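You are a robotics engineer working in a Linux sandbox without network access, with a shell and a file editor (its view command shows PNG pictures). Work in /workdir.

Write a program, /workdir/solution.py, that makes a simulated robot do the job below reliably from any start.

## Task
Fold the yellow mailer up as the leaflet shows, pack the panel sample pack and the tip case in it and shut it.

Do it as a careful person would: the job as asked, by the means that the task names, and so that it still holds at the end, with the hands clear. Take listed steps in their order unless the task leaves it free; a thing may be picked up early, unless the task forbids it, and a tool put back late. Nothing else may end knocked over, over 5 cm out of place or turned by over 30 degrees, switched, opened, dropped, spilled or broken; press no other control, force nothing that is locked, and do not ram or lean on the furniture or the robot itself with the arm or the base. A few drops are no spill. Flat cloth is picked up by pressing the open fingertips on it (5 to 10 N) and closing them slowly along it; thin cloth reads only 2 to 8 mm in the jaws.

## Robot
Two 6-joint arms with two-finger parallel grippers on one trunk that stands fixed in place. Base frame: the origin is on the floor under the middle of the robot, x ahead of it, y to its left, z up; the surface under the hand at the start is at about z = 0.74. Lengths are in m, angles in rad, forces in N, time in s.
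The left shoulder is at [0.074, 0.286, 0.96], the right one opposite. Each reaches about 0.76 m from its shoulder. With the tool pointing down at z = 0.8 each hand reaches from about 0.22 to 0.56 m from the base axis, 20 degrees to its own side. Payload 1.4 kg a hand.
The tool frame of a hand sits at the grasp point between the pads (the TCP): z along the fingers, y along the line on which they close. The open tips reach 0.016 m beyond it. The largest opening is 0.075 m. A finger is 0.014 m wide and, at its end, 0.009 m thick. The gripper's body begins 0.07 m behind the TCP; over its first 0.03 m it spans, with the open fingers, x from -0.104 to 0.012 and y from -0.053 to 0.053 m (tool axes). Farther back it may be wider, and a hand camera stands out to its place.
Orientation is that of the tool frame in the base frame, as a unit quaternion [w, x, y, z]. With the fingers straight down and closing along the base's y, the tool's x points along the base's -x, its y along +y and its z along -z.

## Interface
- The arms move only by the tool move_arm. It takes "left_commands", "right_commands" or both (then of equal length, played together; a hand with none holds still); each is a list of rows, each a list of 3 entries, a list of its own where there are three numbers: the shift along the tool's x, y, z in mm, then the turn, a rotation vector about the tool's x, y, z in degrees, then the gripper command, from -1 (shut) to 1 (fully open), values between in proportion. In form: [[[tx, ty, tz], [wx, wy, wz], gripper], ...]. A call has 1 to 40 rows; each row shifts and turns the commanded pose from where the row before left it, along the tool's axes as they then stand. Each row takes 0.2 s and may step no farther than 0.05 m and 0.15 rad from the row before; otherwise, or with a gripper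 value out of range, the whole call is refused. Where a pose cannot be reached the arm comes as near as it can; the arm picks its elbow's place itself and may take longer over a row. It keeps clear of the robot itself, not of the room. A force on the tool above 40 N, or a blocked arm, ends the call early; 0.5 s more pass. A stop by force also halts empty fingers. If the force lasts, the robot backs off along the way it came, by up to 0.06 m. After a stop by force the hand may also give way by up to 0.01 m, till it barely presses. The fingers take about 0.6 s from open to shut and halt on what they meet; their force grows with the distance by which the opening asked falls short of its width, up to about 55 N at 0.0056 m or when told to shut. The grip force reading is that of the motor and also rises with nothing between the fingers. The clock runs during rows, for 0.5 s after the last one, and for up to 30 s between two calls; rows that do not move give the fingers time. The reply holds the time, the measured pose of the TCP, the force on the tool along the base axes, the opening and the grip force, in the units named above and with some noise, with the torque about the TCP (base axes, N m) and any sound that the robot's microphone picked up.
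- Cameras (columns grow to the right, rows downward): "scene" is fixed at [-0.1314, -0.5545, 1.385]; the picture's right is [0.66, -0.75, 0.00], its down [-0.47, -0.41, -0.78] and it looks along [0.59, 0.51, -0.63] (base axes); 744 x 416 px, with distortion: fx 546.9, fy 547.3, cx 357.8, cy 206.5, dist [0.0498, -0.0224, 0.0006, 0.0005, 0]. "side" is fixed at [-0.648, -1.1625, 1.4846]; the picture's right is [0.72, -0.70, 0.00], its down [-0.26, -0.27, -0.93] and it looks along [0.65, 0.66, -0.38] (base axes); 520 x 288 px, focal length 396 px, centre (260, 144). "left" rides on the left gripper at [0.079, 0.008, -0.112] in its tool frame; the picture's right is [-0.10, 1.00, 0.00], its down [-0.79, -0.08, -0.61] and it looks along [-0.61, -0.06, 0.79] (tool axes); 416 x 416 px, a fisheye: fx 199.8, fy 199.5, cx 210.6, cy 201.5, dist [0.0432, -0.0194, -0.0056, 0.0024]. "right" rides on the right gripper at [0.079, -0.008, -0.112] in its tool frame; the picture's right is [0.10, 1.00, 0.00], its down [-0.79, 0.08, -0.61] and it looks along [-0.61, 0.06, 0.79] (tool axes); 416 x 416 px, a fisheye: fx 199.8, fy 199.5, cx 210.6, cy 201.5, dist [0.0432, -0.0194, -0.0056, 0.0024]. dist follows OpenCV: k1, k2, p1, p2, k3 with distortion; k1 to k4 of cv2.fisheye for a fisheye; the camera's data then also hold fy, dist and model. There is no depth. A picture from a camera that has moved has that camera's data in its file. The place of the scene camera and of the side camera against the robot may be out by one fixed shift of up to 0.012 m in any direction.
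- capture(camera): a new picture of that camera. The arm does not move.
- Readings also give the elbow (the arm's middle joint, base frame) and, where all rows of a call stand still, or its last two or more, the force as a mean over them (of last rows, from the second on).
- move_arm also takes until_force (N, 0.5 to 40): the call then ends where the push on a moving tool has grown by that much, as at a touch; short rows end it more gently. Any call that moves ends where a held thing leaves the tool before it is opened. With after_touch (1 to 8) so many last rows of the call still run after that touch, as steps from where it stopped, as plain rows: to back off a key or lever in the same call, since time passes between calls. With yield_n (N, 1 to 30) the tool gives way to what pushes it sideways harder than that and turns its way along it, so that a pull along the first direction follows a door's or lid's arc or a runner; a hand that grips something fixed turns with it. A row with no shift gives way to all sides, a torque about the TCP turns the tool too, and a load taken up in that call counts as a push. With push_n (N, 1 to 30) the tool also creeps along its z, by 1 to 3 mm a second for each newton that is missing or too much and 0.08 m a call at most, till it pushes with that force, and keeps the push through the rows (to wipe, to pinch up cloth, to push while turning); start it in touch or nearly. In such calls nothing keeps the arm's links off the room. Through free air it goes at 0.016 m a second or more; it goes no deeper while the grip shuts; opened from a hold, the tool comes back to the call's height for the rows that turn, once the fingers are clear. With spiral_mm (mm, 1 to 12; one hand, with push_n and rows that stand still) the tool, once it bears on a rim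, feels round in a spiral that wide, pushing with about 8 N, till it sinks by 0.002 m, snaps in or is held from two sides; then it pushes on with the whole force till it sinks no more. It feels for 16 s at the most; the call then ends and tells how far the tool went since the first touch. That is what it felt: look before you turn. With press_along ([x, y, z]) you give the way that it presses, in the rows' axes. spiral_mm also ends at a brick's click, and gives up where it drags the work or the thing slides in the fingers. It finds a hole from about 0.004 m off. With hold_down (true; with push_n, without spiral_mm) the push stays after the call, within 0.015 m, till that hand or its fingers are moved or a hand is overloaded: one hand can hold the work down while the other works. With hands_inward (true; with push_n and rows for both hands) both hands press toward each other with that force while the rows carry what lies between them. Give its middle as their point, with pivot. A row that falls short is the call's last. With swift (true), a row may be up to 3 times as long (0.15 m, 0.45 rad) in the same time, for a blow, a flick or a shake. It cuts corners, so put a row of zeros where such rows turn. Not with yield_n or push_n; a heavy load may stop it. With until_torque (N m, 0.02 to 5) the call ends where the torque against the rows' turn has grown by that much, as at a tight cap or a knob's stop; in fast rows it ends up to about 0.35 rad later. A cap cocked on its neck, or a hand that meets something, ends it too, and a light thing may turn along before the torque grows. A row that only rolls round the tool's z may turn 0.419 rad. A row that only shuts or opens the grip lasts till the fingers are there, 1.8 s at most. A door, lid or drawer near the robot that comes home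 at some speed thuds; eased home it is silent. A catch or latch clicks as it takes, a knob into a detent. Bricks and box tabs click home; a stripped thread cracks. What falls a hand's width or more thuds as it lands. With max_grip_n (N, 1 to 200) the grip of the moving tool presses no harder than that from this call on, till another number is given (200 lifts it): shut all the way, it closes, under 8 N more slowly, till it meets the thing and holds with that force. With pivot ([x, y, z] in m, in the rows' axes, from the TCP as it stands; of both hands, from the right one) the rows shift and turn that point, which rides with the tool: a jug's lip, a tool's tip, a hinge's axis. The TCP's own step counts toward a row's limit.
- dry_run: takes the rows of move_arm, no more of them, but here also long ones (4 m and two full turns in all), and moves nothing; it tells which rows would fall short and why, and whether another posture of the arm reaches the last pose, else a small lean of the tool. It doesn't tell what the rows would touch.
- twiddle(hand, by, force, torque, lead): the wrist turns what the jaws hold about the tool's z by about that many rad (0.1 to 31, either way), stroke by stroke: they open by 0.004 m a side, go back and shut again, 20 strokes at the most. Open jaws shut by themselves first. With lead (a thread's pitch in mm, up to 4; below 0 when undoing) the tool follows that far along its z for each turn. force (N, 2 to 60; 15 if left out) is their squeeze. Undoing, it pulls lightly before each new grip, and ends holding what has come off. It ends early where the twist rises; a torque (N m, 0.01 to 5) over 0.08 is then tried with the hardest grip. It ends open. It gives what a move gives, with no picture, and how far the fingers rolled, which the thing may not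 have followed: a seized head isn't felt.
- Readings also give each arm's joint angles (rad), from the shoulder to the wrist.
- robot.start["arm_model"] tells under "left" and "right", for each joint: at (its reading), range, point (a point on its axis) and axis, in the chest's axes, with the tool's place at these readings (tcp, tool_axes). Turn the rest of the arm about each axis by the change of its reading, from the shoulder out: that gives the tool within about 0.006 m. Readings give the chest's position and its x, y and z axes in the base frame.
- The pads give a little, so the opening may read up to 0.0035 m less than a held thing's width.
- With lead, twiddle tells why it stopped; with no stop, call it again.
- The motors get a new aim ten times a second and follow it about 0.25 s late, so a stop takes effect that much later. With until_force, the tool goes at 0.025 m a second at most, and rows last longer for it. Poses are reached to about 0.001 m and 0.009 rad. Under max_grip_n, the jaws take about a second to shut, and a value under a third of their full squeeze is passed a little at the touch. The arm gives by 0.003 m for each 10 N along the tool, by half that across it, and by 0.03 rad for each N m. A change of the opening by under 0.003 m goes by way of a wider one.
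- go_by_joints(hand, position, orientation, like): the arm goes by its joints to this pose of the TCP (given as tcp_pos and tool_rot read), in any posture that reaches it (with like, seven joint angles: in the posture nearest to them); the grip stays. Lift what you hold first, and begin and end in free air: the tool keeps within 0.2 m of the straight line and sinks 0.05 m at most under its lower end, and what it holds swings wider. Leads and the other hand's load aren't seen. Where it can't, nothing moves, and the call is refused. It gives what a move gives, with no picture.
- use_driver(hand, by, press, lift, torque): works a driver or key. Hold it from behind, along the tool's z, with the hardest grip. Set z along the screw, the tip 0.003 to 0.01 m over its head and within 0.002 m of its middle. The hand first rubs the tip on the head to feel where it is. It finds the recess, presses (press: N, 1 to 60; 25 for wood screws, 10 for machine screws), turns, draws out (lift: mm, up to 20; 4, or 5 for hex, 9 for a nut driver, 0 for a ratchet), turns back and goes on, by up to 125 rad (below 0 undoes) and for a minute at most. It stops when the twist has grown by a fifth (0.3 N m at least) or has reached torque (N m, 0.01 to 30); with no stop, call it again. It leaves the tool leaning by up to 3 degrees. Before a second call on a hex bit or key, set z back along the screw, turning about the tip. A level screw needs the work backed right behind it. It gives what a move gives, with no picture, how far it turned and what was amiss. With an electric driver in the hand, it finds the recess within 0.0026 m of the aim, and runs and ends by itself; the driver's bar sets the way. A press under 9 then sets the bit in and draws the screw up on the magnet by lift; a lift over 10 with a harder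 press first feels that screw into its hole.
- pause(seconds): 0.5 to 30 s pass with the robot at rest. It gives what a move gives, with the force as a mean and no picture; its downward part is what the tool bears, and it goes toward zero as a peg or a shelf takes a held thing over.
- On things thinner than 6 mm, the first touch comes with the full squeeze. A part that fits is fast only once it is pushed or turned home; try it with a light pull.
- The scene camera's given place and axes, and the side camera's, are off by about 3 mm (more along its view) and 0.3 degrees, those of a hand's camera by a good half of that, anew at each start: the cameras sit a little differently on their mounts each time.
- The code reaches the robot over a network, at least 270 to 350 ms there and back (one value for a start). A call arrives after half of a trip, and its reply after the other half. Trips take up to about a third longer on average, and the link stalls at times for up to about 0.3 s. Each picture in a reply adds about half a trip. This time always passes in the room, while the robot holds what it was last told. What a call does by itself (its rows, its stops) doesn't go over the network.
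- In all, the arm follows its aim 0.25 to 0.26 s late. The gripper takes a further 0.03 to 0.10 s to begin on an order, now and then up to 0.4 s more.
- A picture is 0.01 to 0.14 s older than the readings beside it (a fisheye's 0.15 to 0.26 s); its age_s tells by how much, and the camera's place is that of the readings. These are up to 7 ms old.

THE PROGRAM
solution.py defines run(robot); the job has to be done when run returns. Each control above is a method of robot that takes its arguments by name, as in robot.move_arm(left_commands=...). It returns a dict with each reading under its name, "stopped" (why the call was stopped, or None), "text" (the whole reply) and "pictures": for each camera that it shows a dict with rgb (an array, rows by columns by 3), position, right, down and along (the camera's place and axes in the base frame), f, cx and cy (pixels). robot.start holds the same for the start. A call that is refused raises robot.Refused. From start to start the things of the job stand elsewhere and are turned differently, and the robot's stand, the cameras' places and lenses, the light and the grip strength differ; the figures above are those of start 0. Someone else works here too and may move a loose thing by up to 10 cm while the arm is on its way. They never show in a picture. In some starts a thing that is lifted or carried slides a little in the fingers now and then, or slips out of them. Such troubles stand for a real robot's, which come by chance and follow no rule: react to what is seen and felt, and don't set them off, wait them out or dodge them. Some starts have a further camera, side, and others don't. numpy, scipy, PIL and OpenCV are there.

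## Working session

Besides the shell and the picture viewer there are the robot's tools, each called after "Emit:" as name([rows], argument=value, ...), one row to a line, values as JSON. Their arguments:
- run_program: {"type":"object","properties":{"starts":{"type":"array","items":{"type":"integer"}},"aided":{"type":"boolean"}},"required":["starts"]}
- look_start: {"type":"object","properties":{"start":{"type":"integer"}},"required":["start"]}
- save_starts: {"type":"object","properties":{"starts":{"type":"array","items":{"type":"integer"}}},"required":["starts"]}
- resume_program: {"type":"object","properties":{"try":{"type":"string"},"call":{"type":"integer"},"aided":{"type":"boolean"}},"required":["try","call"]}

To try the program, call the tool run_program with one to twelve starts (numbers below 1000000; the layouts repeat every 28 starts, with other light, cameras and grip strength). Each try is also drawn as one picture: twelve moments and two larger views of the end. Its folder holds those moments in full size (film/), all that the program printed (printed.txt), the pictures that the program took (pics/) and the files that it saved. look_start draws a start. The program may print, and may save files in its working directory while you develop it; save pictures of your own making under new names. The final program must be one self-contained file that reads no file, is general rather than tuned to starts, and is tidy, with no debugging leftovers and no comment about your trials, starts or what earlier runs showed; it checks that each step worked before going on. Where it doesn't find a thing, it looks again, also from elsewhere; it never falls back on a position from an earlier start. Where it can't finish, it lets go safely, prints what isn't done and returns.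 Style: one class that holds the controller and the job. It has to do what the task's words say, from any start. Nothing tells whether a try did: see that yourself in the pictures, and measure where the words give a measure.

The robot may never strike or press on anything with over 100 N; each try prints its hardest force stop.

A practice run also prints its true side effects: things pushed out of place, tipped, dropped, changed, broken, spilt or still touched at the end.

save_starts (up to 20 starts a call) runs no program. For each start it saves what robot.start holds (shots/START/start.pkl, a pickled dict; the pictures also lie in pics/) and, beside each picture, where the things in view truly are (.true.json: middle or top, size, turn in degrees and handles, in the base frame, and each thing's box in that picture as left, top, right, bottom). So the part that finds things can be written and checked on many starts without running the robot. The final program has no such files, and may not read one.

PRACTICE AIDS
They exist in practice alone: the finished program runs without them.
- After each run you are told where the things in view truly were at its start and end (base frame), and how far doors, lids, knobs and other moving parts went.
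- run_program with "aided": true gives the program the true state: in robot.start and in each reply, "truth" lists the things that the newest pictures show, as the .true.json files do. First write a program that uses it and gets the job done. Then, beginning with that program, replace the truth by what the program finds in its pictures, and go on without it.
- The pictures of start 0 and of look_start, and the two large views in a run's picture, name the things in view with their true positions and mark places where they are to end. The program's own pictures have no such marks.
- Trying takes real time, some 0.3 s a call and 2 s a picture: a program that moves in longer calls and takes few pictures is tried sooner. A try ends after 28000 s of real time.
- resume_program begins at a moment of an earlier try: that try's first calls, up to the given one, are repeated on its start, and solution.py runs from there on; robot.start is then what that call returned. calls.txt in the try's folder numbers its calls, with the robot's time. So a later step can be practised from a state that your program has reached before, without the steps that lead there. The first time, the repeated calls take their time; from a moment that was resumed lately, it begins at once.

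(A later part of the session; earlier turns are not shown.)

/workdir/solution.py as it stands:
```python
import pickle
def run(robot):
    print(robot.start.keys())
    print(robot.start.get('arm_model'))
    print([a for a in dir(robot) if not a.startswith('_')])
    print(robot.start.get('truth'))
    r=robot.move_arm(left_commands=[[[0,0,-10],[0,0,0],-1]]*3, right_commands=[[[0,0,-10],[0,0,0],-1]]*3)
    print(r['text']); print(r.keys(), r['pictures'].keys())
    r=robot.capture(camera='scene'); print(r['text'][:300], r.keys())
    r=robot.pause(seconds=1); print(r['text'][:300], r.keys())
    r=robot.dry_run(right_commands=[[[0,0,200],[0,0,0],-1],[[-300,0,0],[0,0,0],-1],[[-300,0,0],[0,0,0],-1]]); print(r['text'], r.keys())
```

View /workdir/runs/003_start6/film.png

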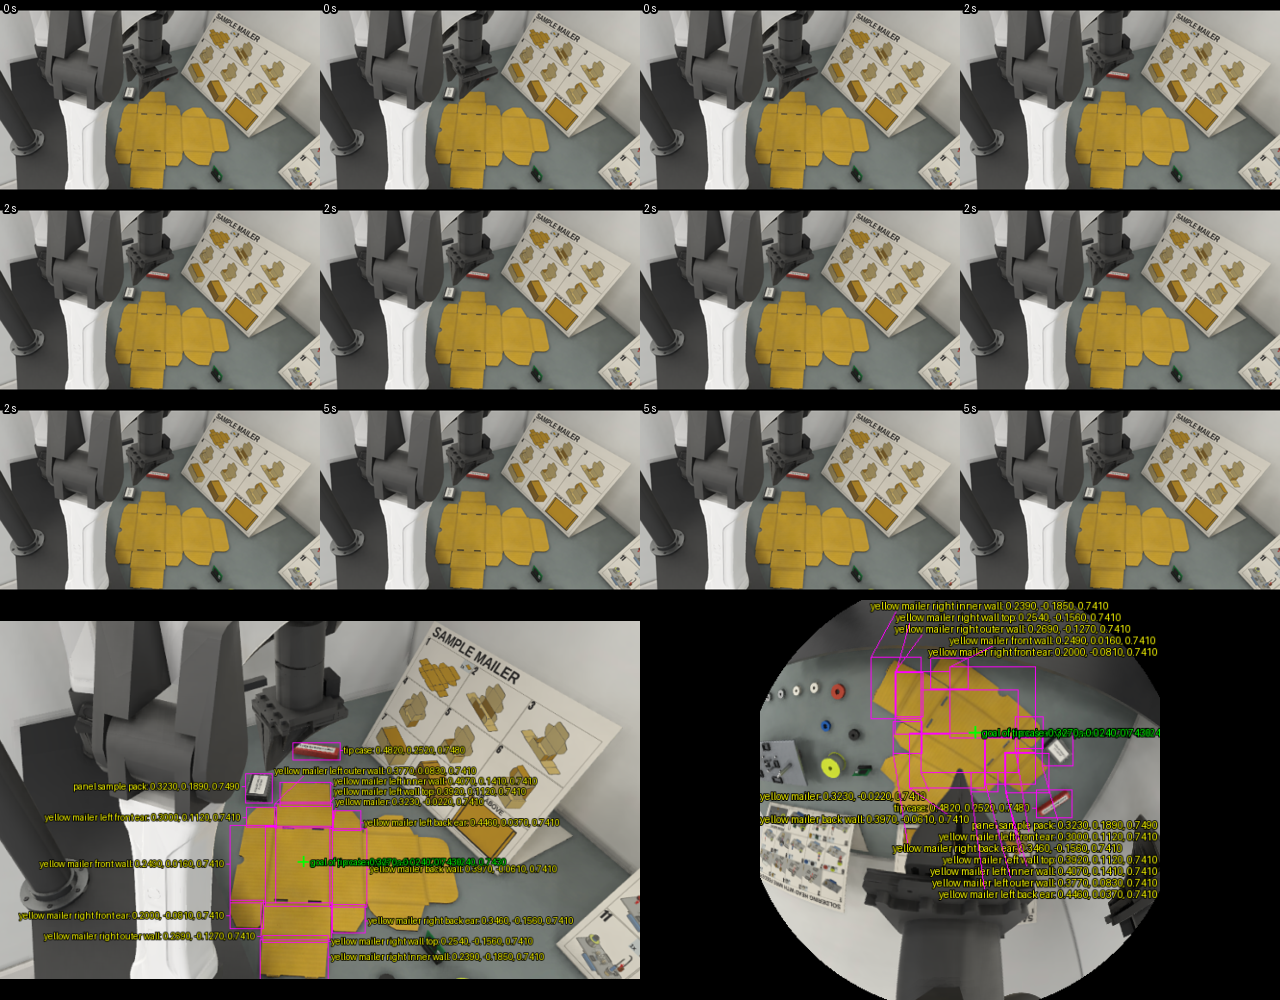

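```bash
cd /workdir; which gcc g++ cc clang; python3 -V; pip list 2>/dev/null | head -40; cat > cam.py <<'E'
import numpy as np, cv2
def project(p,P):
    P=np.asarray(P,float); d=P-np.asarray(p['position'])
    x=d@np.asarray(p['right']); y=d@np.asarray(p['down']); z=d@np.asarray(p['along'])
    f=p['f']; fy=p.get('fy',f); m=p.get('model')
    if m=='fisheye':
        r=np.hypot(x,y)+1e-12; th=np.arctan2(r,z); k=p['dist']; t2=th*th
        td=th*(1+t2*(k[0]+t2*(k[1]+t2*(k[2]+t2*k[3]))))
        return np.stack([f*x/r*td+p['cx'],fy*y/r*td+p['cy']],-1), th<1.3
    zz=np.maximum(z,1e-3); a=x/zz;b=y/zz; r2=a*a+b*b
    if m=='radial':
        k1,k2,p1,p2,k3=p['dist']; g=1+r2*(k1+r2*(k2+r2*k3))
        a,b=a*g+2*p1*a*b+p2*(r2+2*a*a), b*g+p1*(r2+2*b*b)+2*p2*a*b
    return np.stack([f*a+p['cx'],fy*b+p['cy']],-1),(z>0.05)&(r2<1.2)
def ortho(p,X,Y,z):
    uv,ok=project(p,np.stack([X,Y,np.full_like(X,z)],-1))
    uv[~ok]=-10
    return cv2.remap(p['rgb'],uv[...,0].astype('f4'),uv[...,1].astype('f4'),cv2.INTER_CUBIC)
E
python3 -c "
import pickle,json,numpy as np,cv2
from cam import *
ss=[s for s in range(28) if s!=7]
tiles=[]
for s in ss:
    st=pickle.load(open(f'shots/{s}/start.pkl','rb'))
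    X,Y=np.meshgrid(np.linspace(0.85,-0.05,300),np.linspace(0.5,-0.7,400),indexing='ij')
    im=ortho(st['pictures']['right'],X,Y,0.741)
    g=lambda x,y:(int((0.5-y)/1.2*399),int((0.85-x)/0.9*299))
    for y in (0.3,-0.3): cv2.circle(im,g(0.06,y),4,(255,0,0),-1); cv2.circle(im,g(0.06,y),int(0.5/1.2*399),(255,0,0),1)
    cv2.putText(im,str(s),(3,20),0,0.7,(0,255,0),2)
    tiles.append(im)
while len(tiles)<30: tiles.append(tiles[0]*0)
cv2.imwrite('v/a.png',np.vstack([np.hstack(tiles[i*5:i*5+5]) for i in range(6)])[...,::-1])
"

```

```text
Python 3.13.15which: no gcc in (/usr/local/sbin:/usr/local/bin:/usr/sbin:/usr/bin:/sbin:/bin)
which: no g++ in (/usr/local/sbin:/usr/local/bin:/usr/sbin:/usr/bin:/sbin:/bin)
which: no cc in (/usr/local/sbin:/usr/local/bin:/usr/sbin:/usr/bin:/sbin:/bin)
which: no clang in (/usr/local/sbin:/usr/local/bin:/usr/sbin:/usr/bin:/sbin:/bin)
```

View /workdir/v/a.png

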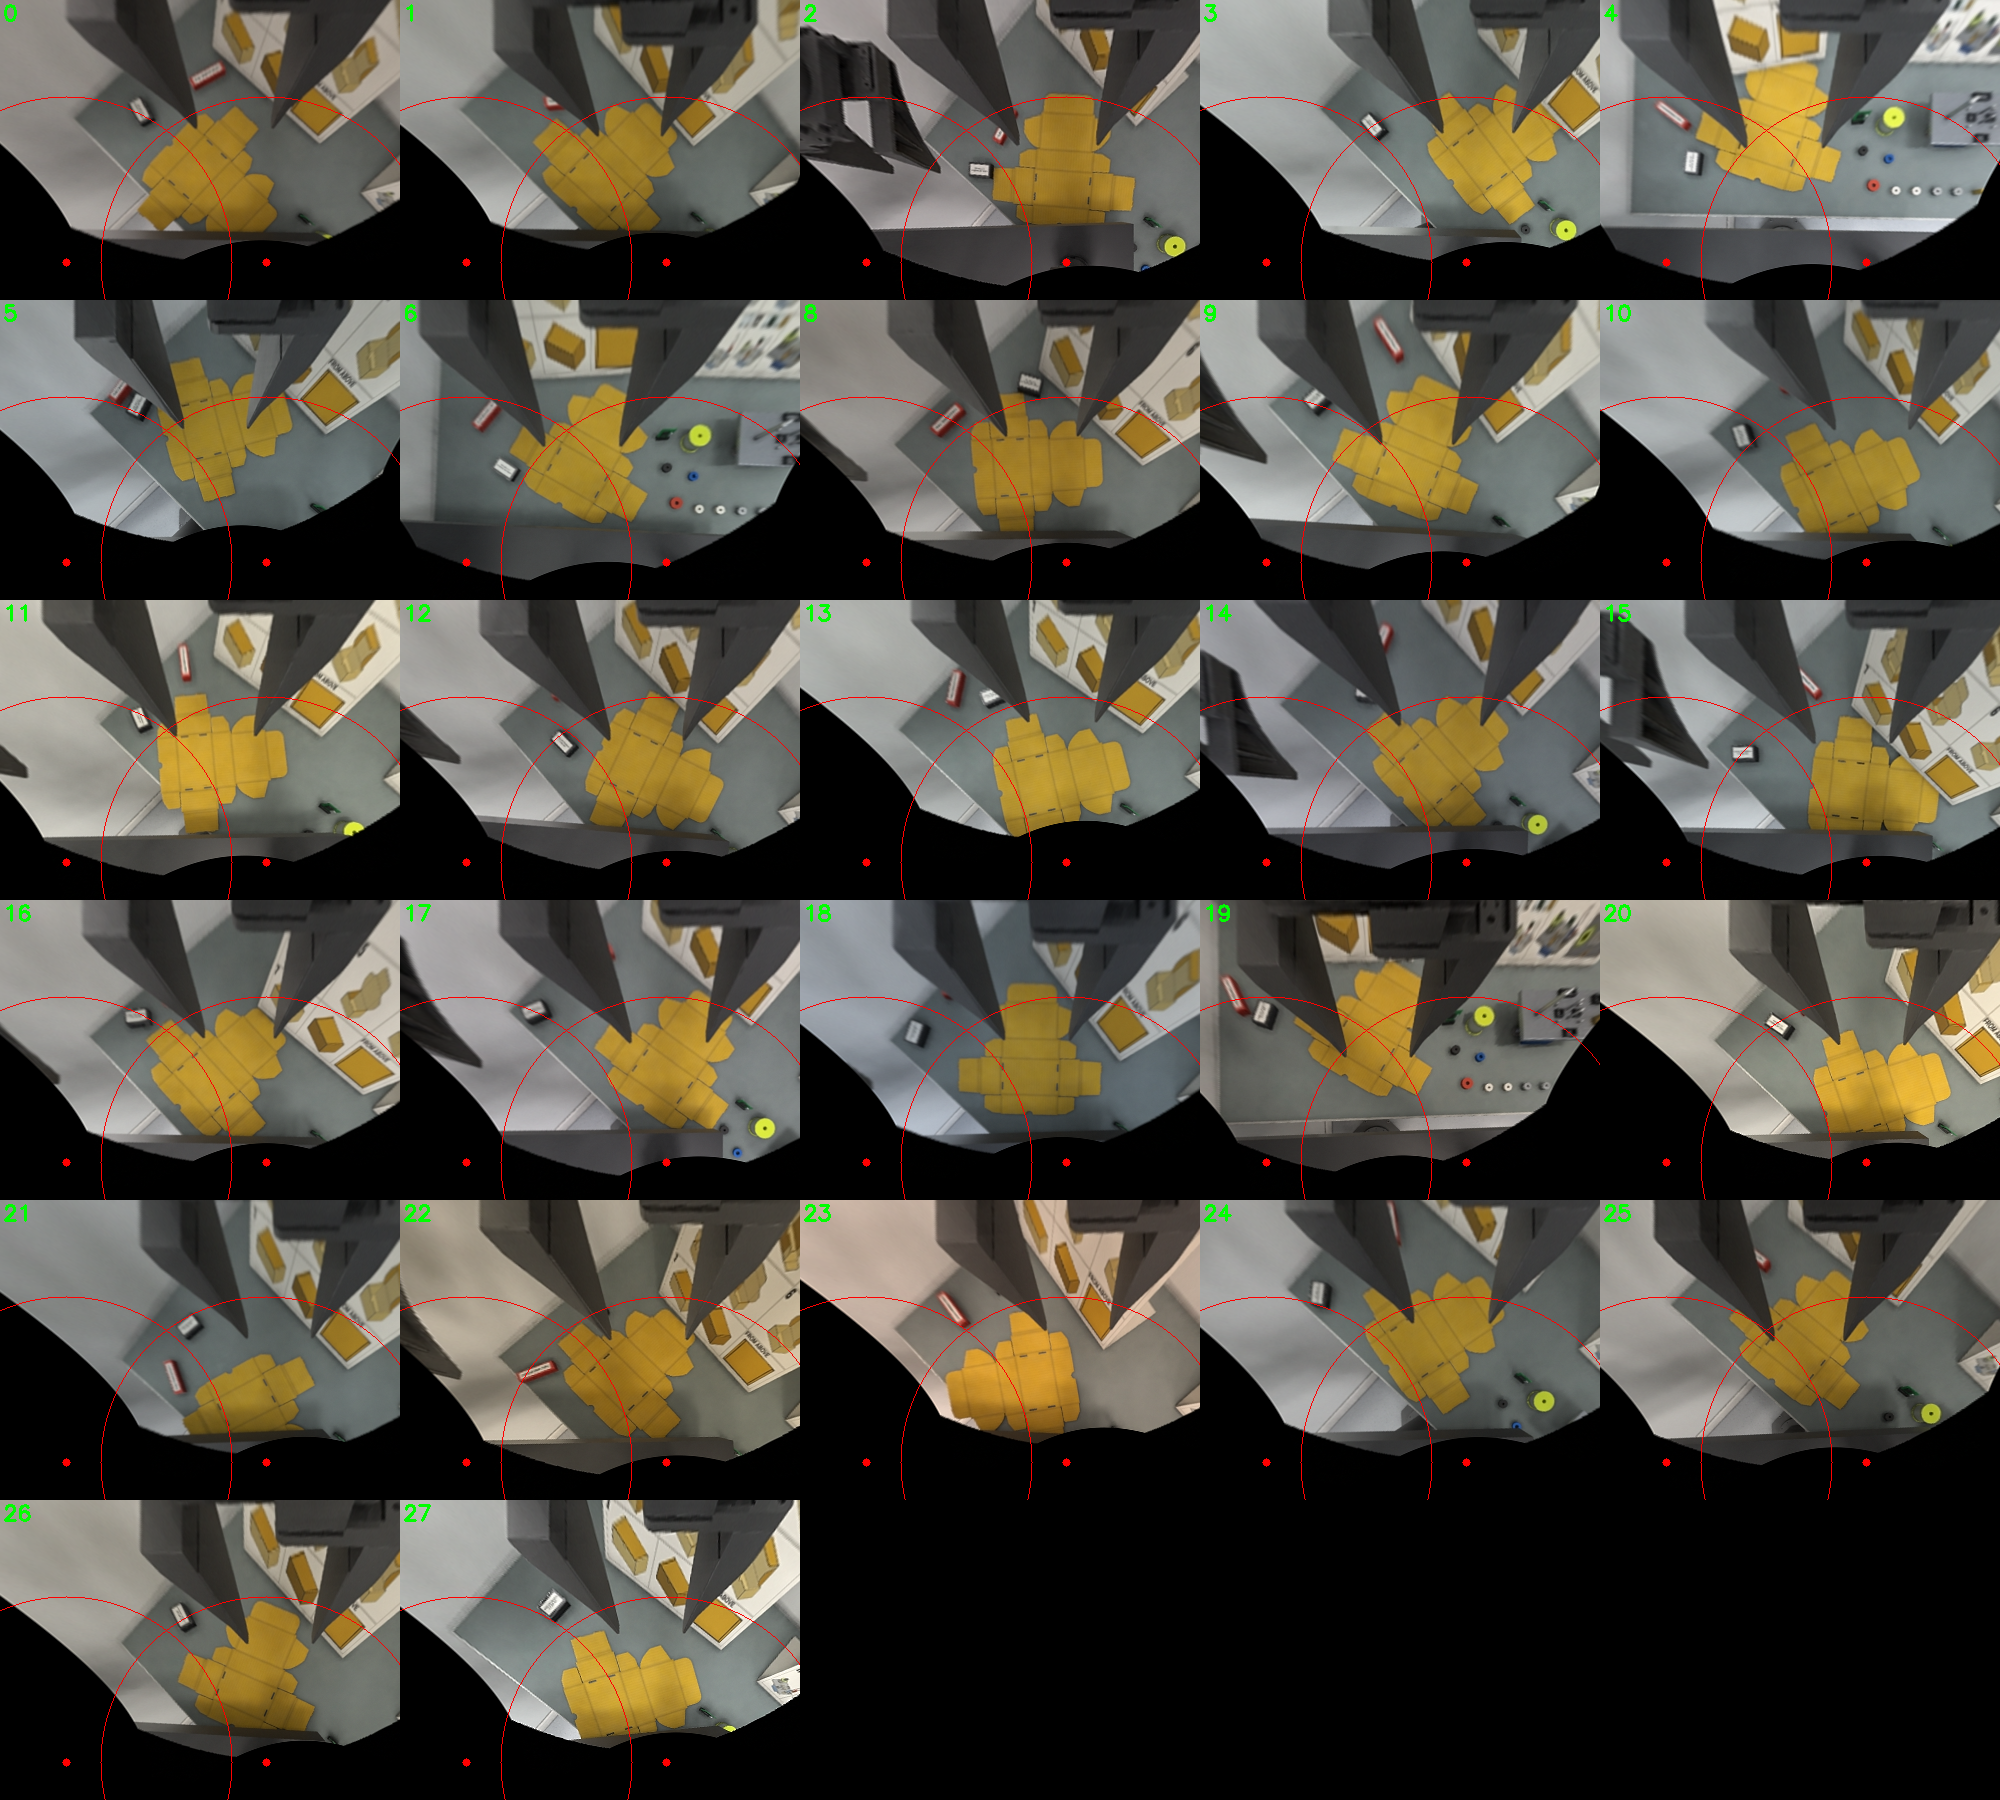

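```bash
cd /workdir; cat > lib0.py <<'E'
import numpy as np, pickle, os
from scipy.spatial.transform import Rotation as Rot
def rv(v): return Rot.from_rotvec(v).as_matrix()
def logR(R): return Rot.from_matrix(R).as_rotvec()
def T(R=np.eye(3),p=(0,0,0)):
    M=np.eye(4); M[:3,:3]=R; M[:3,3]=p; return M
def inv(M): return T(M[:3,:3].T,-M[:3,:3].T@M[:3,3])
DOWN=np.diag([-1.,1,-1])
J=[0,1,3,4,5,6]
class Kin:
    def __init__(s,m,chest=(0,0,0.96)):
        s.at=np.array(m['at'])[J]; s.rng=np.array(m['range'])[J]
        s.pt=np.array(m['point'])[J]+chest; s.ax=np.array(m['axis'])[J]; s.ax/=np.linalg.norm(s.ax,axis=1)[:,None]
        U,_,V=np.linalg.svd(np.array(m['tool_axes']).T)
        s.T0=T(U@V,np.array(m['tcp'])+chest)
        s.K=[np.array([[0,-a[2],a[1]],[a[2],0,-a[0]],[-a[1],a[0],0]]) for a in s.ax]
    def fk(s,q,jac=False):
        M=np.eye(4); A=[];P=[]
        for i in range(6):
            A.append(M[:3,:3]@s.ax[i]); P.append(M[:3,:3]@s.pt[i]+M[:3,3])
            d=q[i]-s.at[i]; R=np.eye(3)+np.sin(d)*s.K[i]+(1-np.cos(d))*s.K[i]@s.K[i]
            M=M@T(R,s.pt[i]-R@s.pt[i])
        M=M@s.T0
        if not jac: return M
        A=np.array(A);P=np.array(P)
        return M,np.vstack([np.cross(A,M[:3,3]-P).T,A.T]),P
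    def ik(s,G,q,margin=0.02,it=40):
        q=np.array(q,float)
        for _ in range(it):
            M,Jm,_p=s.fk(q,True)
            e=np.r_[G[:3,3]-M[:3,3],logR(G[:3,:3]@M[:3,:3].T)]
            w=np.array([1,1,1,.2,.2,.2])
            if np.linalg.norm(e*w)<2e-5: break
            Jw=Jm*w[:,None]
            dq=np.linalg.solve(Jw.T@Jw+1e-5*np.eye(6),Jw.T@(e*w))
            dq*=min(1,0.4/np.abs(dq).max())
            q=np.clip(q+dq,s.rng[:,0]+margin,s.rng[:,1]-margin)
        return q,np.linalg.norm(e*w)
def quat(q): return Rot.from_quat([q[1],q[2],q[3],q[0]]).as_matrix()
def interp(A,B,t): return T(A[:3,:3]@rv(t*logR(A[:3,:3].T@B[:3,:3])),A[:3,3]+t*(B[:3,3]-A[:3,3]))
class Dev:
    def __init__(s,robot):
        s.robot=robot; s.r=robot.start; s.log=[]
        s.kin={h:Kin(robot.start['arm_model'][h]) for h in ('left','right')}
        s.cmd={h:s.pose(h) for h in s.kin}; s.grip={h:1. for h in s.kin}
        s.log.append(('start',dict(robot.start)))
    def pose(s,h): return T(quat(s.r[h+'_tool_rot']),s.r[h+'_tcp_pos'])
    def q(s,h): return np.array(s.r[h+'_joint angles'])[J]
    def rows(s,h,poses,grip):
        out=[];c=s.cmd[h]
        for P in poses:
            D=inv(c)@P; out.append([(D[:3,3]*1000).tolist(),np.degrees(logR(D[:3,:3])).tolist(),float(grip)]); c=P
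        return out
    def line(s,h,G,step=0.03,astep=0.12,A=None):
        A=s.cmd[h] if A is None else A; D=inv(A)@G
        n=max(1,int(np.ceil(max(np.linalg.norm(D[:3,3])/step,np.linalg.norm(logR(D[:3,:3]))/astep))))
        return [interp(A,G,(i+1)/n) for i in range(n)]
    def play(s,h,poses,grip=None,**kw):
        if grip is not None: s.grip[h]=grip
        for i in range(0,len(poses),40):
            part=poses[i:i+40]
            s.r=s.robot.move_arm(**{h+'_commands':s.rows(h,part,s.grip[h])},**kw)
            s.cmd[h]=part[-1]
            s.log.append(('move',h,s.cmd[h].copy(),s.r))
            if s.r['stopped']: print('STOP',s.r['stopped']); break
    def go(s,h,G,grip=None,step=0.03,wait=0,**kw):
        s.play(h,s.line(h,G,step)+[G]*wait,grip,**kw)
    def snap(s,c):
        r=s.robot.capture(camera=c); s.log.append(('pic',c,r,s.r)); return r['pictures'][c]
    def show(s,h,tag=''):
        M=s.pose(h); C=s.cmd[h]; qc,_=s.kin[h].ik(C,s.q(h),0)
        print(tag,h[0],'t',s.r['t'],'p',np.round(M[:3,3]*1000,1),'err',np.round((M[:3,3]-C[:3,3])*1000,1),'dq',np.round((s.q(h)-qc)*1000).astype(int),'F',s.r[h+'_ft_force'])
    def save(s): pickle.dump(s.log,open('log.pkl','wb'))
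E
cat > e1.py <<'E'
def run(robot):
    np.set_printoptions(suppress=True,linewidth=200)
    print(os.getcwd(), os.path.exists('/workdir/lib0.py'))
    d=Dev(robot); h='right'
    d.go('left',T(DOWN,(0.3,0.3,0.97)))
    G=T(DOWN,(0.3,-0.15,0.92)); d.go(h,G); d.show(h,'go')
    for i in range(3): d.go(h,G); d.show(h,'zero')
    d.r=robot.pause(seconds=3); d.show(h,'pause')
    for ax in range(3):
        for sg in (1,-1,-1,1):
            for i in range(4):
                G=G.copy(); G[ax,3]+=sg*0.005; d.go(h,G); d.show(h,f'ax{ax} {sg}')
    for p in [(0.3,-0.05,0.9),(0.25,-0.1,0.82),(0.35,-0.15,0.8),(0.4,0.0,0.84),(0.42,-0.1,0.9),(0.3,0.03,0.8),(0.24,0.0,0.85)]:
        for yaw in (0,0.9):
            G=T(rv([0,0,yaw])@DOWN,p); d.go(h,G,wait=2); d.show(h,'view'); d.snap(h)
        d.snap('scene')
    d.save()
E
cat lib0.py e1.py > solution.py
```

```text
(no output)
```

Emit:
run_program(starts=[6], aided=true)

```text
start 6: the program ran to its end; ended at 117 s after 89 calls; force stops 0; side effects: none; picture: runs/004_start6/film.png
truly, at the start (base frame, m): yellow mailer middle [0.323, -0.022, 0.741], turned -117.0 degrees; panel sample pack middle [0.323, 0.189, 0.749], turned 59.0 degrees; yellow mailer inside top [0.327, -0.024, 0.743], turned -117.0 degrees; tip case middle [0.482, 0.252, 0.748], turned -38.0 degrees; yellow mailer right front ear middle [0.2, -0.081, 0.741], turned to -0.0 degrees (shut 90.0, open 0.0); yellow mailer front wall middle [0.249, 0.016, 0.741], turned to 0.0 degrees (shut 90.0, open 0.0); yellow mailer right outer wall middle [0.269, -0.127, 0.741], turned to -0.0 degrees (shut 90.0, open 0.0); yellow mailer right wall top middle [0.254, -0.156, 0.741], turned to 0.0 degrees (shut 90.0, open 0.0); yellow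 mailer left front ear middle [0.3, 0.112, 0.741], turned to -0.0 degrees (shut 90.0, open 0.0); yellow mailer right back ear middle [0.346, -0.156, 0.741], turned to 0.0 degrees (shut 90.0, open 0.0); yellow mailer back wall middle [0.397, -0.061, 0.741], turned to -0.0 degrees (shut 90.0, open 0.0); yellow mailer right inner wall middle [0.239, -0.185, 0.741], turned to 0.0 degrees (shut 90.0, open 0.0); yellow mailer left wall top middle [0.392, 0.112, 0.741], turned to 0.0 degrees (shut 90.0, open 0.0); yellow mailer left inner wall middle [0.407, 0.141, 0.741], turned to 0.0 degrees (shut 90.0, open 0.0); yellow mailer left outer wall middle [0.377, 0.083, 0.741], turned to -0.0 degrees (shut 90.0, open 0.0); yellow mailer left back ear middle [0.446, 0.037, 0.741], turned to 0.0 degrees (shut 90.0, open 0.0)
truly, at the end (base frame, m): yellow mailer middle [0.323, -0.022, 0.741], turned -117.0 degrees; panel sample pack middle [0.323, 0.189, 0.749], turned 59.0 degrees; yellow mailer inside top [0.327, -0.024, 0.743], turned -117.0 degrees; tip case middle [0.482, 0.252, 0.748], turned -38.0 degrees; yellow mailer front wall middle [0.249, 0.016, 0.741], turned to 0.0 degrees (shut 90.0, open 0.0); yellow mailer right front ear middle [0.2, -0.081, 0.741], turned to -0.0 degrees (shut 90.0, open 0.0); yellow mailer right outer wall middle [0.269, -0.127, 0.741], turned to -0.0 degrees (shut 90.0, open 0.0); yellow mailer left front ear middle [0.3, 0.112, 0.741], turned to -0.0 degrees (shut 90.0, open 0.0); yellow mailer right wall top middle [0.254, -0.156, 0.741], turned to 0.0 degrees (shut 90.0, open 0.0); yellow mailer left outer wall middle [0.377, 0.083, 0.741], turned to -0.0 degrees (shut 90.0, open 0.0); yellow mailer back wall middle [0.397, -0.061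, 0.741], turned to -0.0 degrees (shut 90.0, open 0.0); yellow mailer right inner wall middle [0.239, -0.185, 0.741], turned to 0.0 degrees (shut 90.0, open 0.0); yellow mailer right back ear middle [0.346, -0.156, 0.741], turned to 0.0 degrees (shut 90.0, open 0.0); yellow mailer left wall top middle [0.392, 0.112, 0.741], turned to 0.0 degrees (shut 90.0, open 0.0); yellow mailer left back ear middle [0.446, 0.037, 0.741], turned to 0.0 degrees (shut 90.0, open 0.0); yellow mailer left inner wall middle [0.407, 0.141, 0.741], turned to 0.0 degrees (shut 90.0, open 0.0)
truly, parts that move: yellow mailer right front ear turns from 90 (shut) to 0 (open) degrees: -0 at the start, -0 to -0 on the way, -0 at the end; yellow mailer front wall turns from 90 (shut) to 0 (open) degrees: 0 at the start, 0 to 0 on the way, 0 at the end; yellow mailer right outer wall turns from 90 (shut) to 0 (open) degrees: -0 at the start, -0 to -0 on the way, -0 at the end; yellow mailer right wall top turns from 90 (shut) to 0 (open) degrees: 0 at the start, 0 to 0 on the way, 0 at the end; yellow mailer left front ear turns from 90 (shut) to 0 (open) degrees: -0 at the start, -0 to -0 on the way, -0 at the end; yellow mailer right back ear turns from 90 (shut) to 0 (open) degrees: 0 at the start, 0 to 0 on the way, 0 at the end; yellow mailer back wall turns from 90 (shut) to 0 (open) degrees: -0 at the start, -0 to -0 on the way, -0 at the end; yellow mailer right inner wall turns from 90 (shut) to 0 (open) degrees: 0 at the start, 0 to 0 on the way, 0 at the end
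.2, -0.2, 0.7]
ax2 -1 r t 54.5 p [ 301.8 -150.5  924.3] err [ 1.8 -0.5 -0.7] dq [ 3 -4  3 -4  7  1] F [-0.6, 0.6, 2.2]
ax2 -1 r t 55.5 p [ 299.4 -150.8  919.2] err [-0.6 -0.8 -0.8] dq [ 3 -5  3 -1  7  1] F [1.5, 1.0, 1.7]
ax2 -1 r t 56.6 p [ 300.1 -149.8  914.8] err [ 0.1  0.2 -0.2] dq [ 4 -2  2 -3  7  3] F [-1.0, 0.3, 2.3]
ax2 -1 r t 57.7 p [ 300.2 -150.5  910.2] err [ 0.2 -0.5  0.2] dq [ 4 -2  3 -5  7  3] F [0.9, 0.0, 2.8]
ax2 -1 r t 58.8 p [ 300.1 -149.5  904.6] err [ 0.1  0.5 -0.4] dq [ 4 -2  0 -1  7  3] F [-0.7, 0.0, 0.9]
ax2 -1 r t 59.9 p [ 299.7 -149.7  900.9] err [-0.3  0.3  0.9] dq [ 3 -3  1 -1  7  3] F [0.1, 0.6, 2.0]
ax2 1 r t 61.0 p [ 300.2 -149.3  904.1] err [ 0.2  0.7 -0.9] dq [ 4  2  1 -6  7  3] F [-1.3, -1.0, -2.2]
ax2 1 r t 62.1 p [ 300.5 -149.9  907.5] err [ 0.5  0.1 -2.5] dq [  4   3   7 -10   7   3] F [-0.1, -0.5, -1.8]
ax2 1 r t 63.1 p [ 300.9 -149.9  913. ] err [ 0.9  0.1 -2. ] dq [  4  -1   9 -10   7   3] F [0.8, -0.1, -2.7]
ax2 1 r t 64.2 p [ 300.1 -149.8  918.3] err [ 0.1  0.2 -1.7] dq [  4   2   4 -10   7   3] F [0.6, -1.0, -2.9]
view r t 66.3 p [299.5 -51.  900. ] err [-0.5 -1.   0. ] dq [ 1 -7  9 -8  3 -3] F [-3.3, -2.7, -0.6]
view r t 70.4 p [300.1 -50.7 900. ] err [ 0.1 -0.7  0. ] dq [-2 -1  1  0  3  3] F [3.2, 2.4, 0.2]
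view r t 74.3 p [ 249.5 -101.3  819.7] err [-0.5 -1.3 -0.3] dq [ 2 -3  3  0  3 -5] F [1.7, 2.3, -1.7]
view r t 77.8 p [ 249.6 -100.1  819.7] err [-0.4 -0.1 -0.3] dq [ 1 -4  5 -7  3  4] F [0.2, 0.1, 0.6]
view r t 81.7 p [ 350.6 -151.5  800.1] err [ 0.6 -1.5  0.1] dq [ -3  -3   2  -4   3 -10] F [-1.2, 0.1, 0.4]
view r t 85.1 p [ 350.7 -150.2  799.2] err [ 0.7 -0.2 -0.8] dq [-2  2 -2  0  3  5] F [2.3, 1.1, -1.0]
view r t 89.8 p [399.9   0.3 841.5] err [-0.1  0.3  1.5] dq [ 4 -9 12 -7  2 -3] F [-4.3, -3.3, 0.4]
view r t 93.2 p [399.8   0.1 839.9] err [-0.2  0.1 -0.1] dq [-1 -3  8 -8  2  4] F [-3.3, -2.9, -0.9]
view r t 97.1 p [ 420.4 -102.   898. ] err [ 0.4 -2.  -2. ] dq [ -1   0  10 -11   5  -6] F [5.3, 2.3, 0.9]
view r t 101.2 p [ 418.5 -101.1  900.8] err [-1.5 -1.1  0.8] dq [ 1 -3  4 -2  3  1] F [-0.9, -1.3, -1.3]
view r t 105.3 p [298.9  29.7 802. ] err [-1.1 -0.3  2. ] dq [ 2 -1 -7 11 -2 -7] F [-2.9, -2.8, 1.3]
view r t 108.7 p [299.9  29.5 801.5] err [-0.1 -0.5  1.5] dq [-1 -9  7 -3  2  7] F [-1.9, -3.3, -0.1]
view r t 112.6 p [239.9  -0.3 849.9] err [-0.1 -0.3 -0.1] dq [ 1  1 -3  4  0 -4] F [2.1, 1.5, -0.5]
view r t 116.0 p [239.5  -1.2 850.3] err [-0.5 -1.2  0.3] dq [-2 -4  5 -1  0  3] F [1.7, 3.7, -1.0]
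```

```bash
cd /workdir; ls runs/*; 
```

```text
runs/003_start6:
calls.txt
film
film.png
pics
printed.txt
solution.py

runs/004_start6:
calls.txt
film
film.png
log.pkl
pics
printed.txt
solution.py
```

```bash
cd /workdir; head -40 runs/004_start6/printed.txt | cut -c1-110; python3 -c "
import pickle,numpy as np,cv2
L=pickle.load(open('runs/004_start6/log.pkl','rb'))
ims=[e[2]['pictures']['right']['rgb'] for e in L if e[0]=='pic' and e[1]=='right']
cv2.imwrite('v/a.png',np.vstack([np.hstack(ims[i*4:i*4+4]) for i in range(3)])[...,::-1])
"
```

```text
/workdir/runs/004_start6 True
go r t 3.6 p [ 302.  -149.8  920.3] err [2.  0.2 0.3] dq [ -1   3 -10   6   7   4] F [1.8, 1.7, 0.5]
zero r t 4.6 p [ 301.9 -149.9  920.4] err [1.9 0.1 0.4] dq [ -1   3 -10   6   7   4] F [2.9, 1.4, 1.0]
zero r t 5.9 p [ 301.8 -149.9  920.4] err [1.8 0.1 0.4] dq [ -1   3 -10   6   7   4] F [1.7, 1.4, 0.3]
zero r t 6.9 p [ 301.8 -150.   920.3] err [1.8 0.  0.3] dq [ -1   3 -10   6   7   4] F [2.3, 0.9, 0.6]
pause r t 10.8 p [ 301.7 -150.   920.3] err [1.7 0.  0.3] dq [ -1   3 -10   6   7   4] F [1.6, -0.6, 0.0]
ax0 1 r t 11.8 p [ 305.4 -150.2  921.2] err [ 0.4 -0.2  1.2] dq [ 1 -2 -2  2  7  3] F [-4.5, -0.5, -1.1]
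ax0 1 r t 12.9 p [ 311.  -150.3  921.7] err [ 1.  -0.3  1.7] dq [ 3 -2 -2  0  7  6] F [-2.4, -1.2, -0.3]
ax0 1 r t 13.9 p [ 316.2 -150.4  922. ] err [ 1.2 -0.4  2. ] dq [-1 -4 -2 -2  7  3] F [-4.3, -0.7, -0.3]
ax0 1 r t 15.0 p [ 321.1 -150.8  921.2] err [ 1.1 -0.8  1.2] dq [ 1 -2 -2 -2  7  4] F [-4.2, -1.2, -1.4]
ax0 -1 r t 16.1 p [ 316.9 -149.9  918.6] err [ 1.9  0.1 -1.4] dq [-1  5 -5  0  7 -1] F [3.0, 1.1, 0.4]
ax0 -1 r t 17.2 p [ 310.7 -150.8  920.4] err [ 0.7 -0.8  0.4] dq [-1  3 -7  3  7 -4] F [3.2, 1.0, 0.4]
ax0 -1 r t 18.3 p [ 305.1 -151.3  919.8] err [ 0.1 -1.3 -0.2] dq [ 1  1 -1  2  7 -3] F [3.5, 1.9, 1.5]
ax0 -1 r t 19.4 p [ 301.1 -151.2  919.9] err [ 1.1 -1.2 -0.1] dq [-1  2 -4  2  7 -6] F [3.3, 1.1, 0.6]
ax0 -1 r t 20.5 p [ 296.8 -150.6  919.5] err [ 1.8 -0.6 -0.5] dq [ 1  5 -2  0  7 -3] F [4.5, 2.2, 0.2]
ax0 -1 r t 21.6 p [ 290.5 -151.2  919. ] err [ 0.5 -1.2 -1. ] dq [ 2  3 -1  0  7 -2] F [2.7, 1.6, 0.8]
ax0 -1 r t 22.7 p [ 286.1 -150.7  918.9] err [ 1.1 -0.7 -1.1] dq [ 1  4 -1 -1  7 -5] F [2.7, 0.5, 0.0]
ax0 -1 r t 23.8 p [ 279.4 -149.3  918.5] err [-0.6  0.7 -1.5] dq [ 1  0  2 -1  7 -2] F [3.8, 0.7, 0.1]
ax0 1 r t 24.8 p [ 284.4 -150.4  920.3] err [-0.6 -0.4  0.3] dq [ 4 -5  4 -2  7  4] F [-3.5, -1.0, 0.0]
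ax0 1 r t 25.8 p [ 289.8 -149.7  920.2] err [-0.2  0.3  0.2] dq [ 3 -5  5 -5  7  5] F [-3.9, -1.3, -1.2]
ax0 1 r t 26.9 p [ 296.1 -151.2  919.4] err [ 1.1 -1.2 -0.6] dq [ 1 -6  5 -7  7  4] F [-2.6, -0.4, -0.7]
ax0 1 r t 28.1 p [ 300.5 -151.9  920.4] err [ 0.5 -1.9  0.4] dq [ 1 -7  3 -3  7  6] F [-3.0, -1.0, -1.8]
ax1 1 r t 29.9 p [ 299.6 -145.8  919.9] err [-0.4 -0.8 -0.1] dq [ 1 -6  5 -3  7 -3] F [1.5, -0.2, 1.0]
ax1 1 r t 31.0 p [ 300.4 -140.3  920.1] err [ 0.4 -0.3  0.1] dq [ 4 -7  5 -5  7 -2] F [-3.3, -1.4, -0.5]
ax1 1 r t 32.1 p [ 299.9 -136.   920.6] err [-0.1 -1.   0.6] dq [ 5 -9  9 -6  7  1] F [-2.8, -2.3, -1.1]
ax1 1 r t 33.2 p [ 300.4 -128.5  920.5] err [0.4 1.5 0.5] dq [ 6 -8  4 -3  5 -1] F [-2.1, -2.8, -0.4]
ax1 -1 r t 34.2 p [ 299.2 -134.9  920. ] err [-0.8  0.1  0. ] dq [ 8 -3  5 -3  5  8] F [2.5, 2.5, 0.6]
ax1 -1 r t 35.3 p [ 298.8 -139.5  919. ] err [-1.2  0.5 -1. ] dq [ 5 -1  2  0  7  9] F [1.5, 1.0, 0.6]
ax1 -1 r t 36.4 p [ 298.9 -144.6  918.6] err [-1.1  0.4 -1.4] dq [ 4 -1  5 -1  7  8] F [2.2, 2.0, -0.4]
ax1 -1 r t 37.5 p [ 299.5 -148.4  920.2] err [-0.5  1.6  0.2] dq [ 6 -2  1  1  7 10] F [3.2, 3.1, 1.2]
ax1 -1 r t 38.6 p [ 298.2 -154.6  920.5] err [-1.8  0.4  0.5] dq [ 8 -2  0  1  7 11] F [1.7, 2.9, -0.1]
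ax1 -1 r t 39.7 p [ 298.8 -158.8  920.3] err [-1.2  1.2  0.3] dq [ 8 -1  2  0  7 11] F [3.0, 2.8, 0.5]
ax1 -1 r t 40.8 p [ 299.3 -163.1  918.7] err [-0.7  1.9 -1.3] dq [ 8 -1  4 -1  7 12] F [2.3, 1.1, 1.3]
ax1 -1 r t 41.8 p [ 297.9 -169.2  918.9] err [-2.1  0.8 -1.1] dq [ 9 -2  4 -1  7 11] F [2.7, 2.0, 0.1]
ax1 1 r t 42.9 p [ 298.9 -165.3  920.7] err [-1.1 -0.3  0.7] dq [ 5 -8  6 -1  7  1] F [-3.4, -2.0, -1.5]
ax1 1 r t 43.9 p [ 297.9 -160.3  920. ] err [-2.1 -0.3  0. ] dq [  3 -11   9  -3   7  -1] F [-1.7, -2.5, 0.0]
ax1 1 r t 45.0 p [ 300.2 -154.5  921.1] err [0.2 0.5 1.1] dq [ 3 -7  5 -4  7 -1] F [-3.3, -3.5, -0.8]
ax1 1 r t 46.1 p [ 299.7 -150.6  920.4] err [-0.3 -0.6  0.4] dq [ 3 -9  8 -6  7 -1] F [-2.8, -2.4, -0.1]
ax2 1 r t 47.2 p [ 299.4 -150.5  924.2] err [-0.6 -0.5 -0.8] dq [ 3 -7  8 -5  7 -1] F [-1.0, -2.0, -1.9]
ax2 1 r t 48.2 p [ 298.7 -150.6  929.2] err [-1.3 -0.6 -0.8] dq [ 3 -6  9 -5  7 -1] F [2.1, 0.9, -0.7]
```

View /workdir/v/a.png

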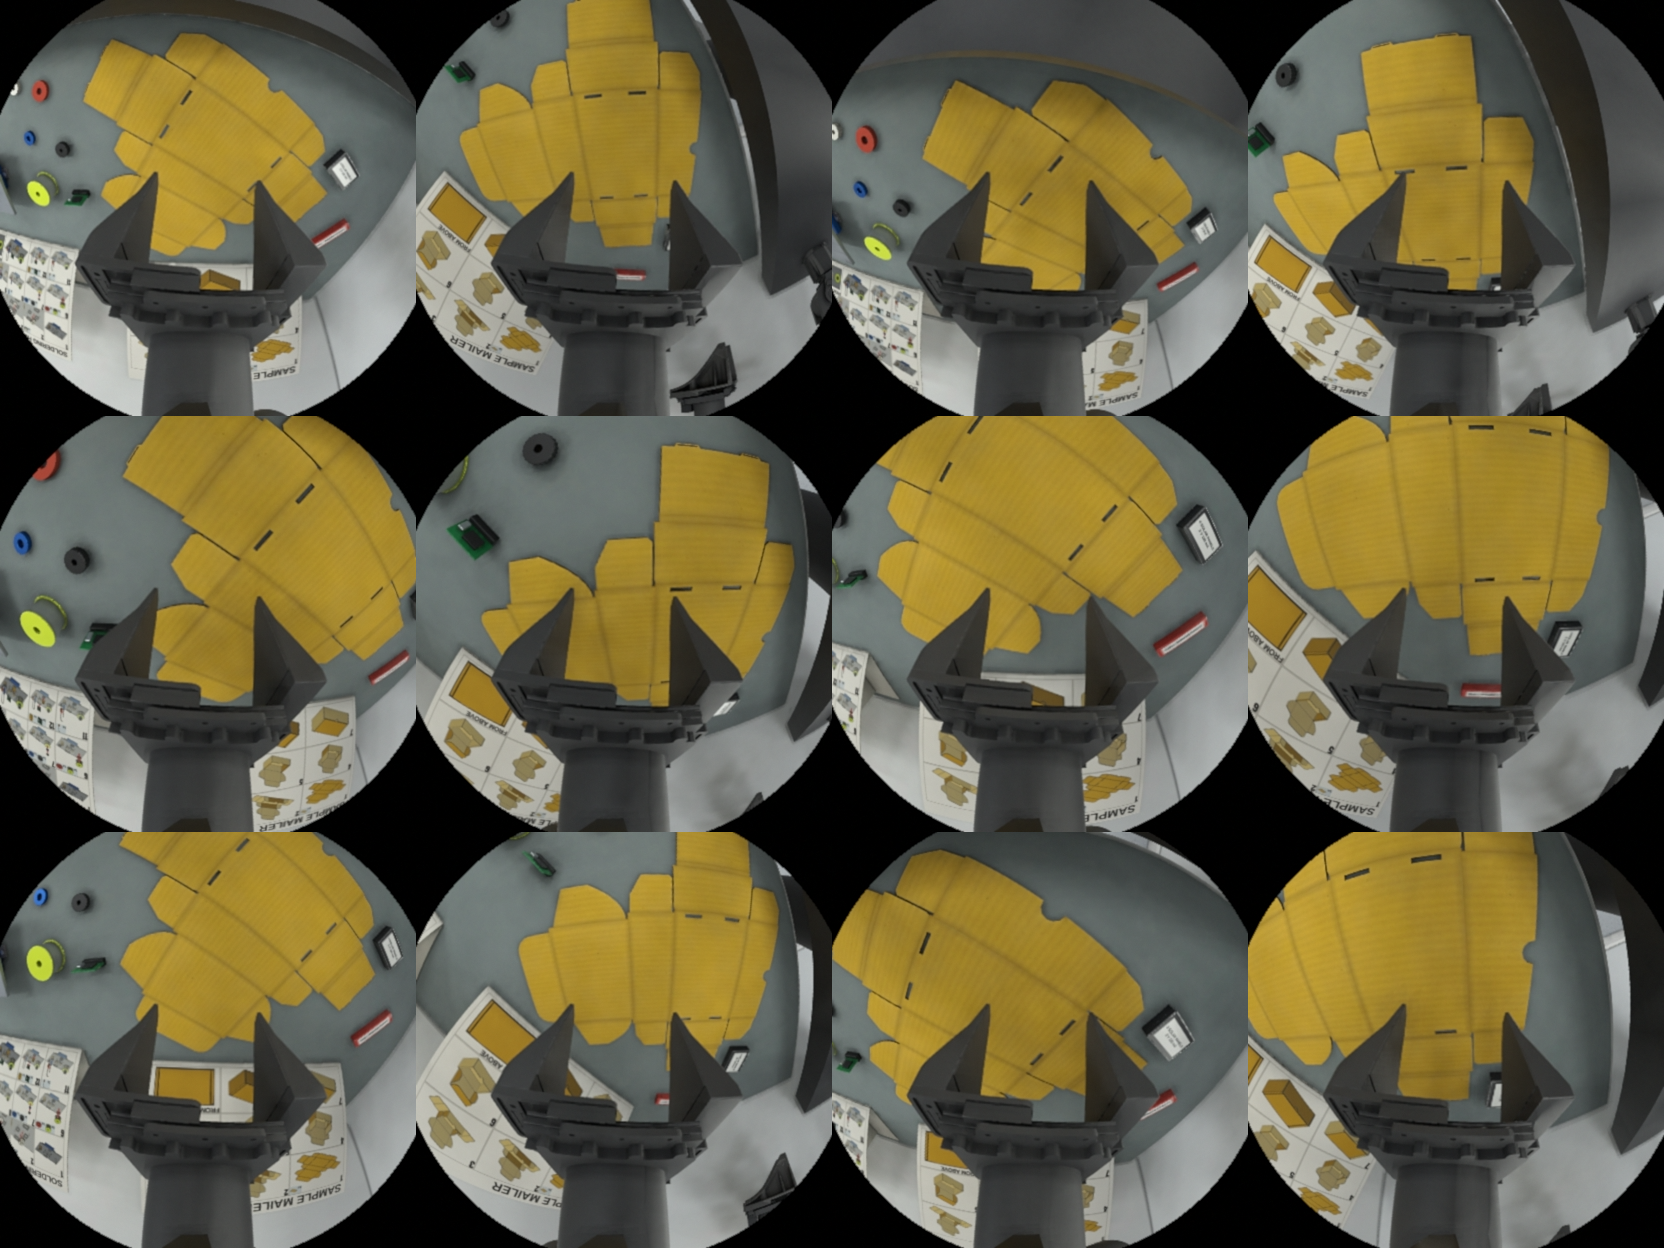

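```bash
cd /workdir; cat > tmpl.py <<'E'
import pickle,numpy as np,cv2
from cam import *
from lib0 import *
from scipy.optimize import least_squares
from scipy.ndimage import map_coordinates, gaussian_filter
L=pickle.load(open('runs/004_start6/log.pkl','rb'))
a=np.radians(-117); B=T(rv([0,0,a]),(0.323,-0.022,0.7415))
def inbox(p):
    q=dict(p); Bi=inv(B); q['position']=Bi[:3,:3]@p['position']+Bi[:3,3]
    for k in ('right','down','along'): q[k]=Bi[:3,:3]@p[k]
    return q
pics=[inbox(e[2]['pictures'][e[1]]) for e in L if e[0]=='pic' and e[1]=='right']
sc=[inbox(e[2]['pictures'][e[1]]) for e in L if e[0]=='pic' and e[1]=='scene']
X,Y=np.meshgrid(np.arange(-0.24,0.24,0.001),np.arange(0.29,-0.14,-0.001))
ims=[ortho(p,X,Y,0.0015) for p in [sc[1],pics[0],pics[1],pics[3],pics[9],pics[7]]]
for im in ims:
    for x in (-88,88): cv2.line(im,(240+x,0),(240+x,430),(255,0,0),1)
    for y in (-54,54,217): cv2.line(im,(0,290-y),(480,290-y),(255,0,0),1)
if __name__=='__main__': cv2.imwrite('v/a.png',np.vstack([np.hstack(ims[:3]),np.hstack(ims[3:])])[...,::-1])
E
python3 tmpl.py
```

```text
(no output)
```

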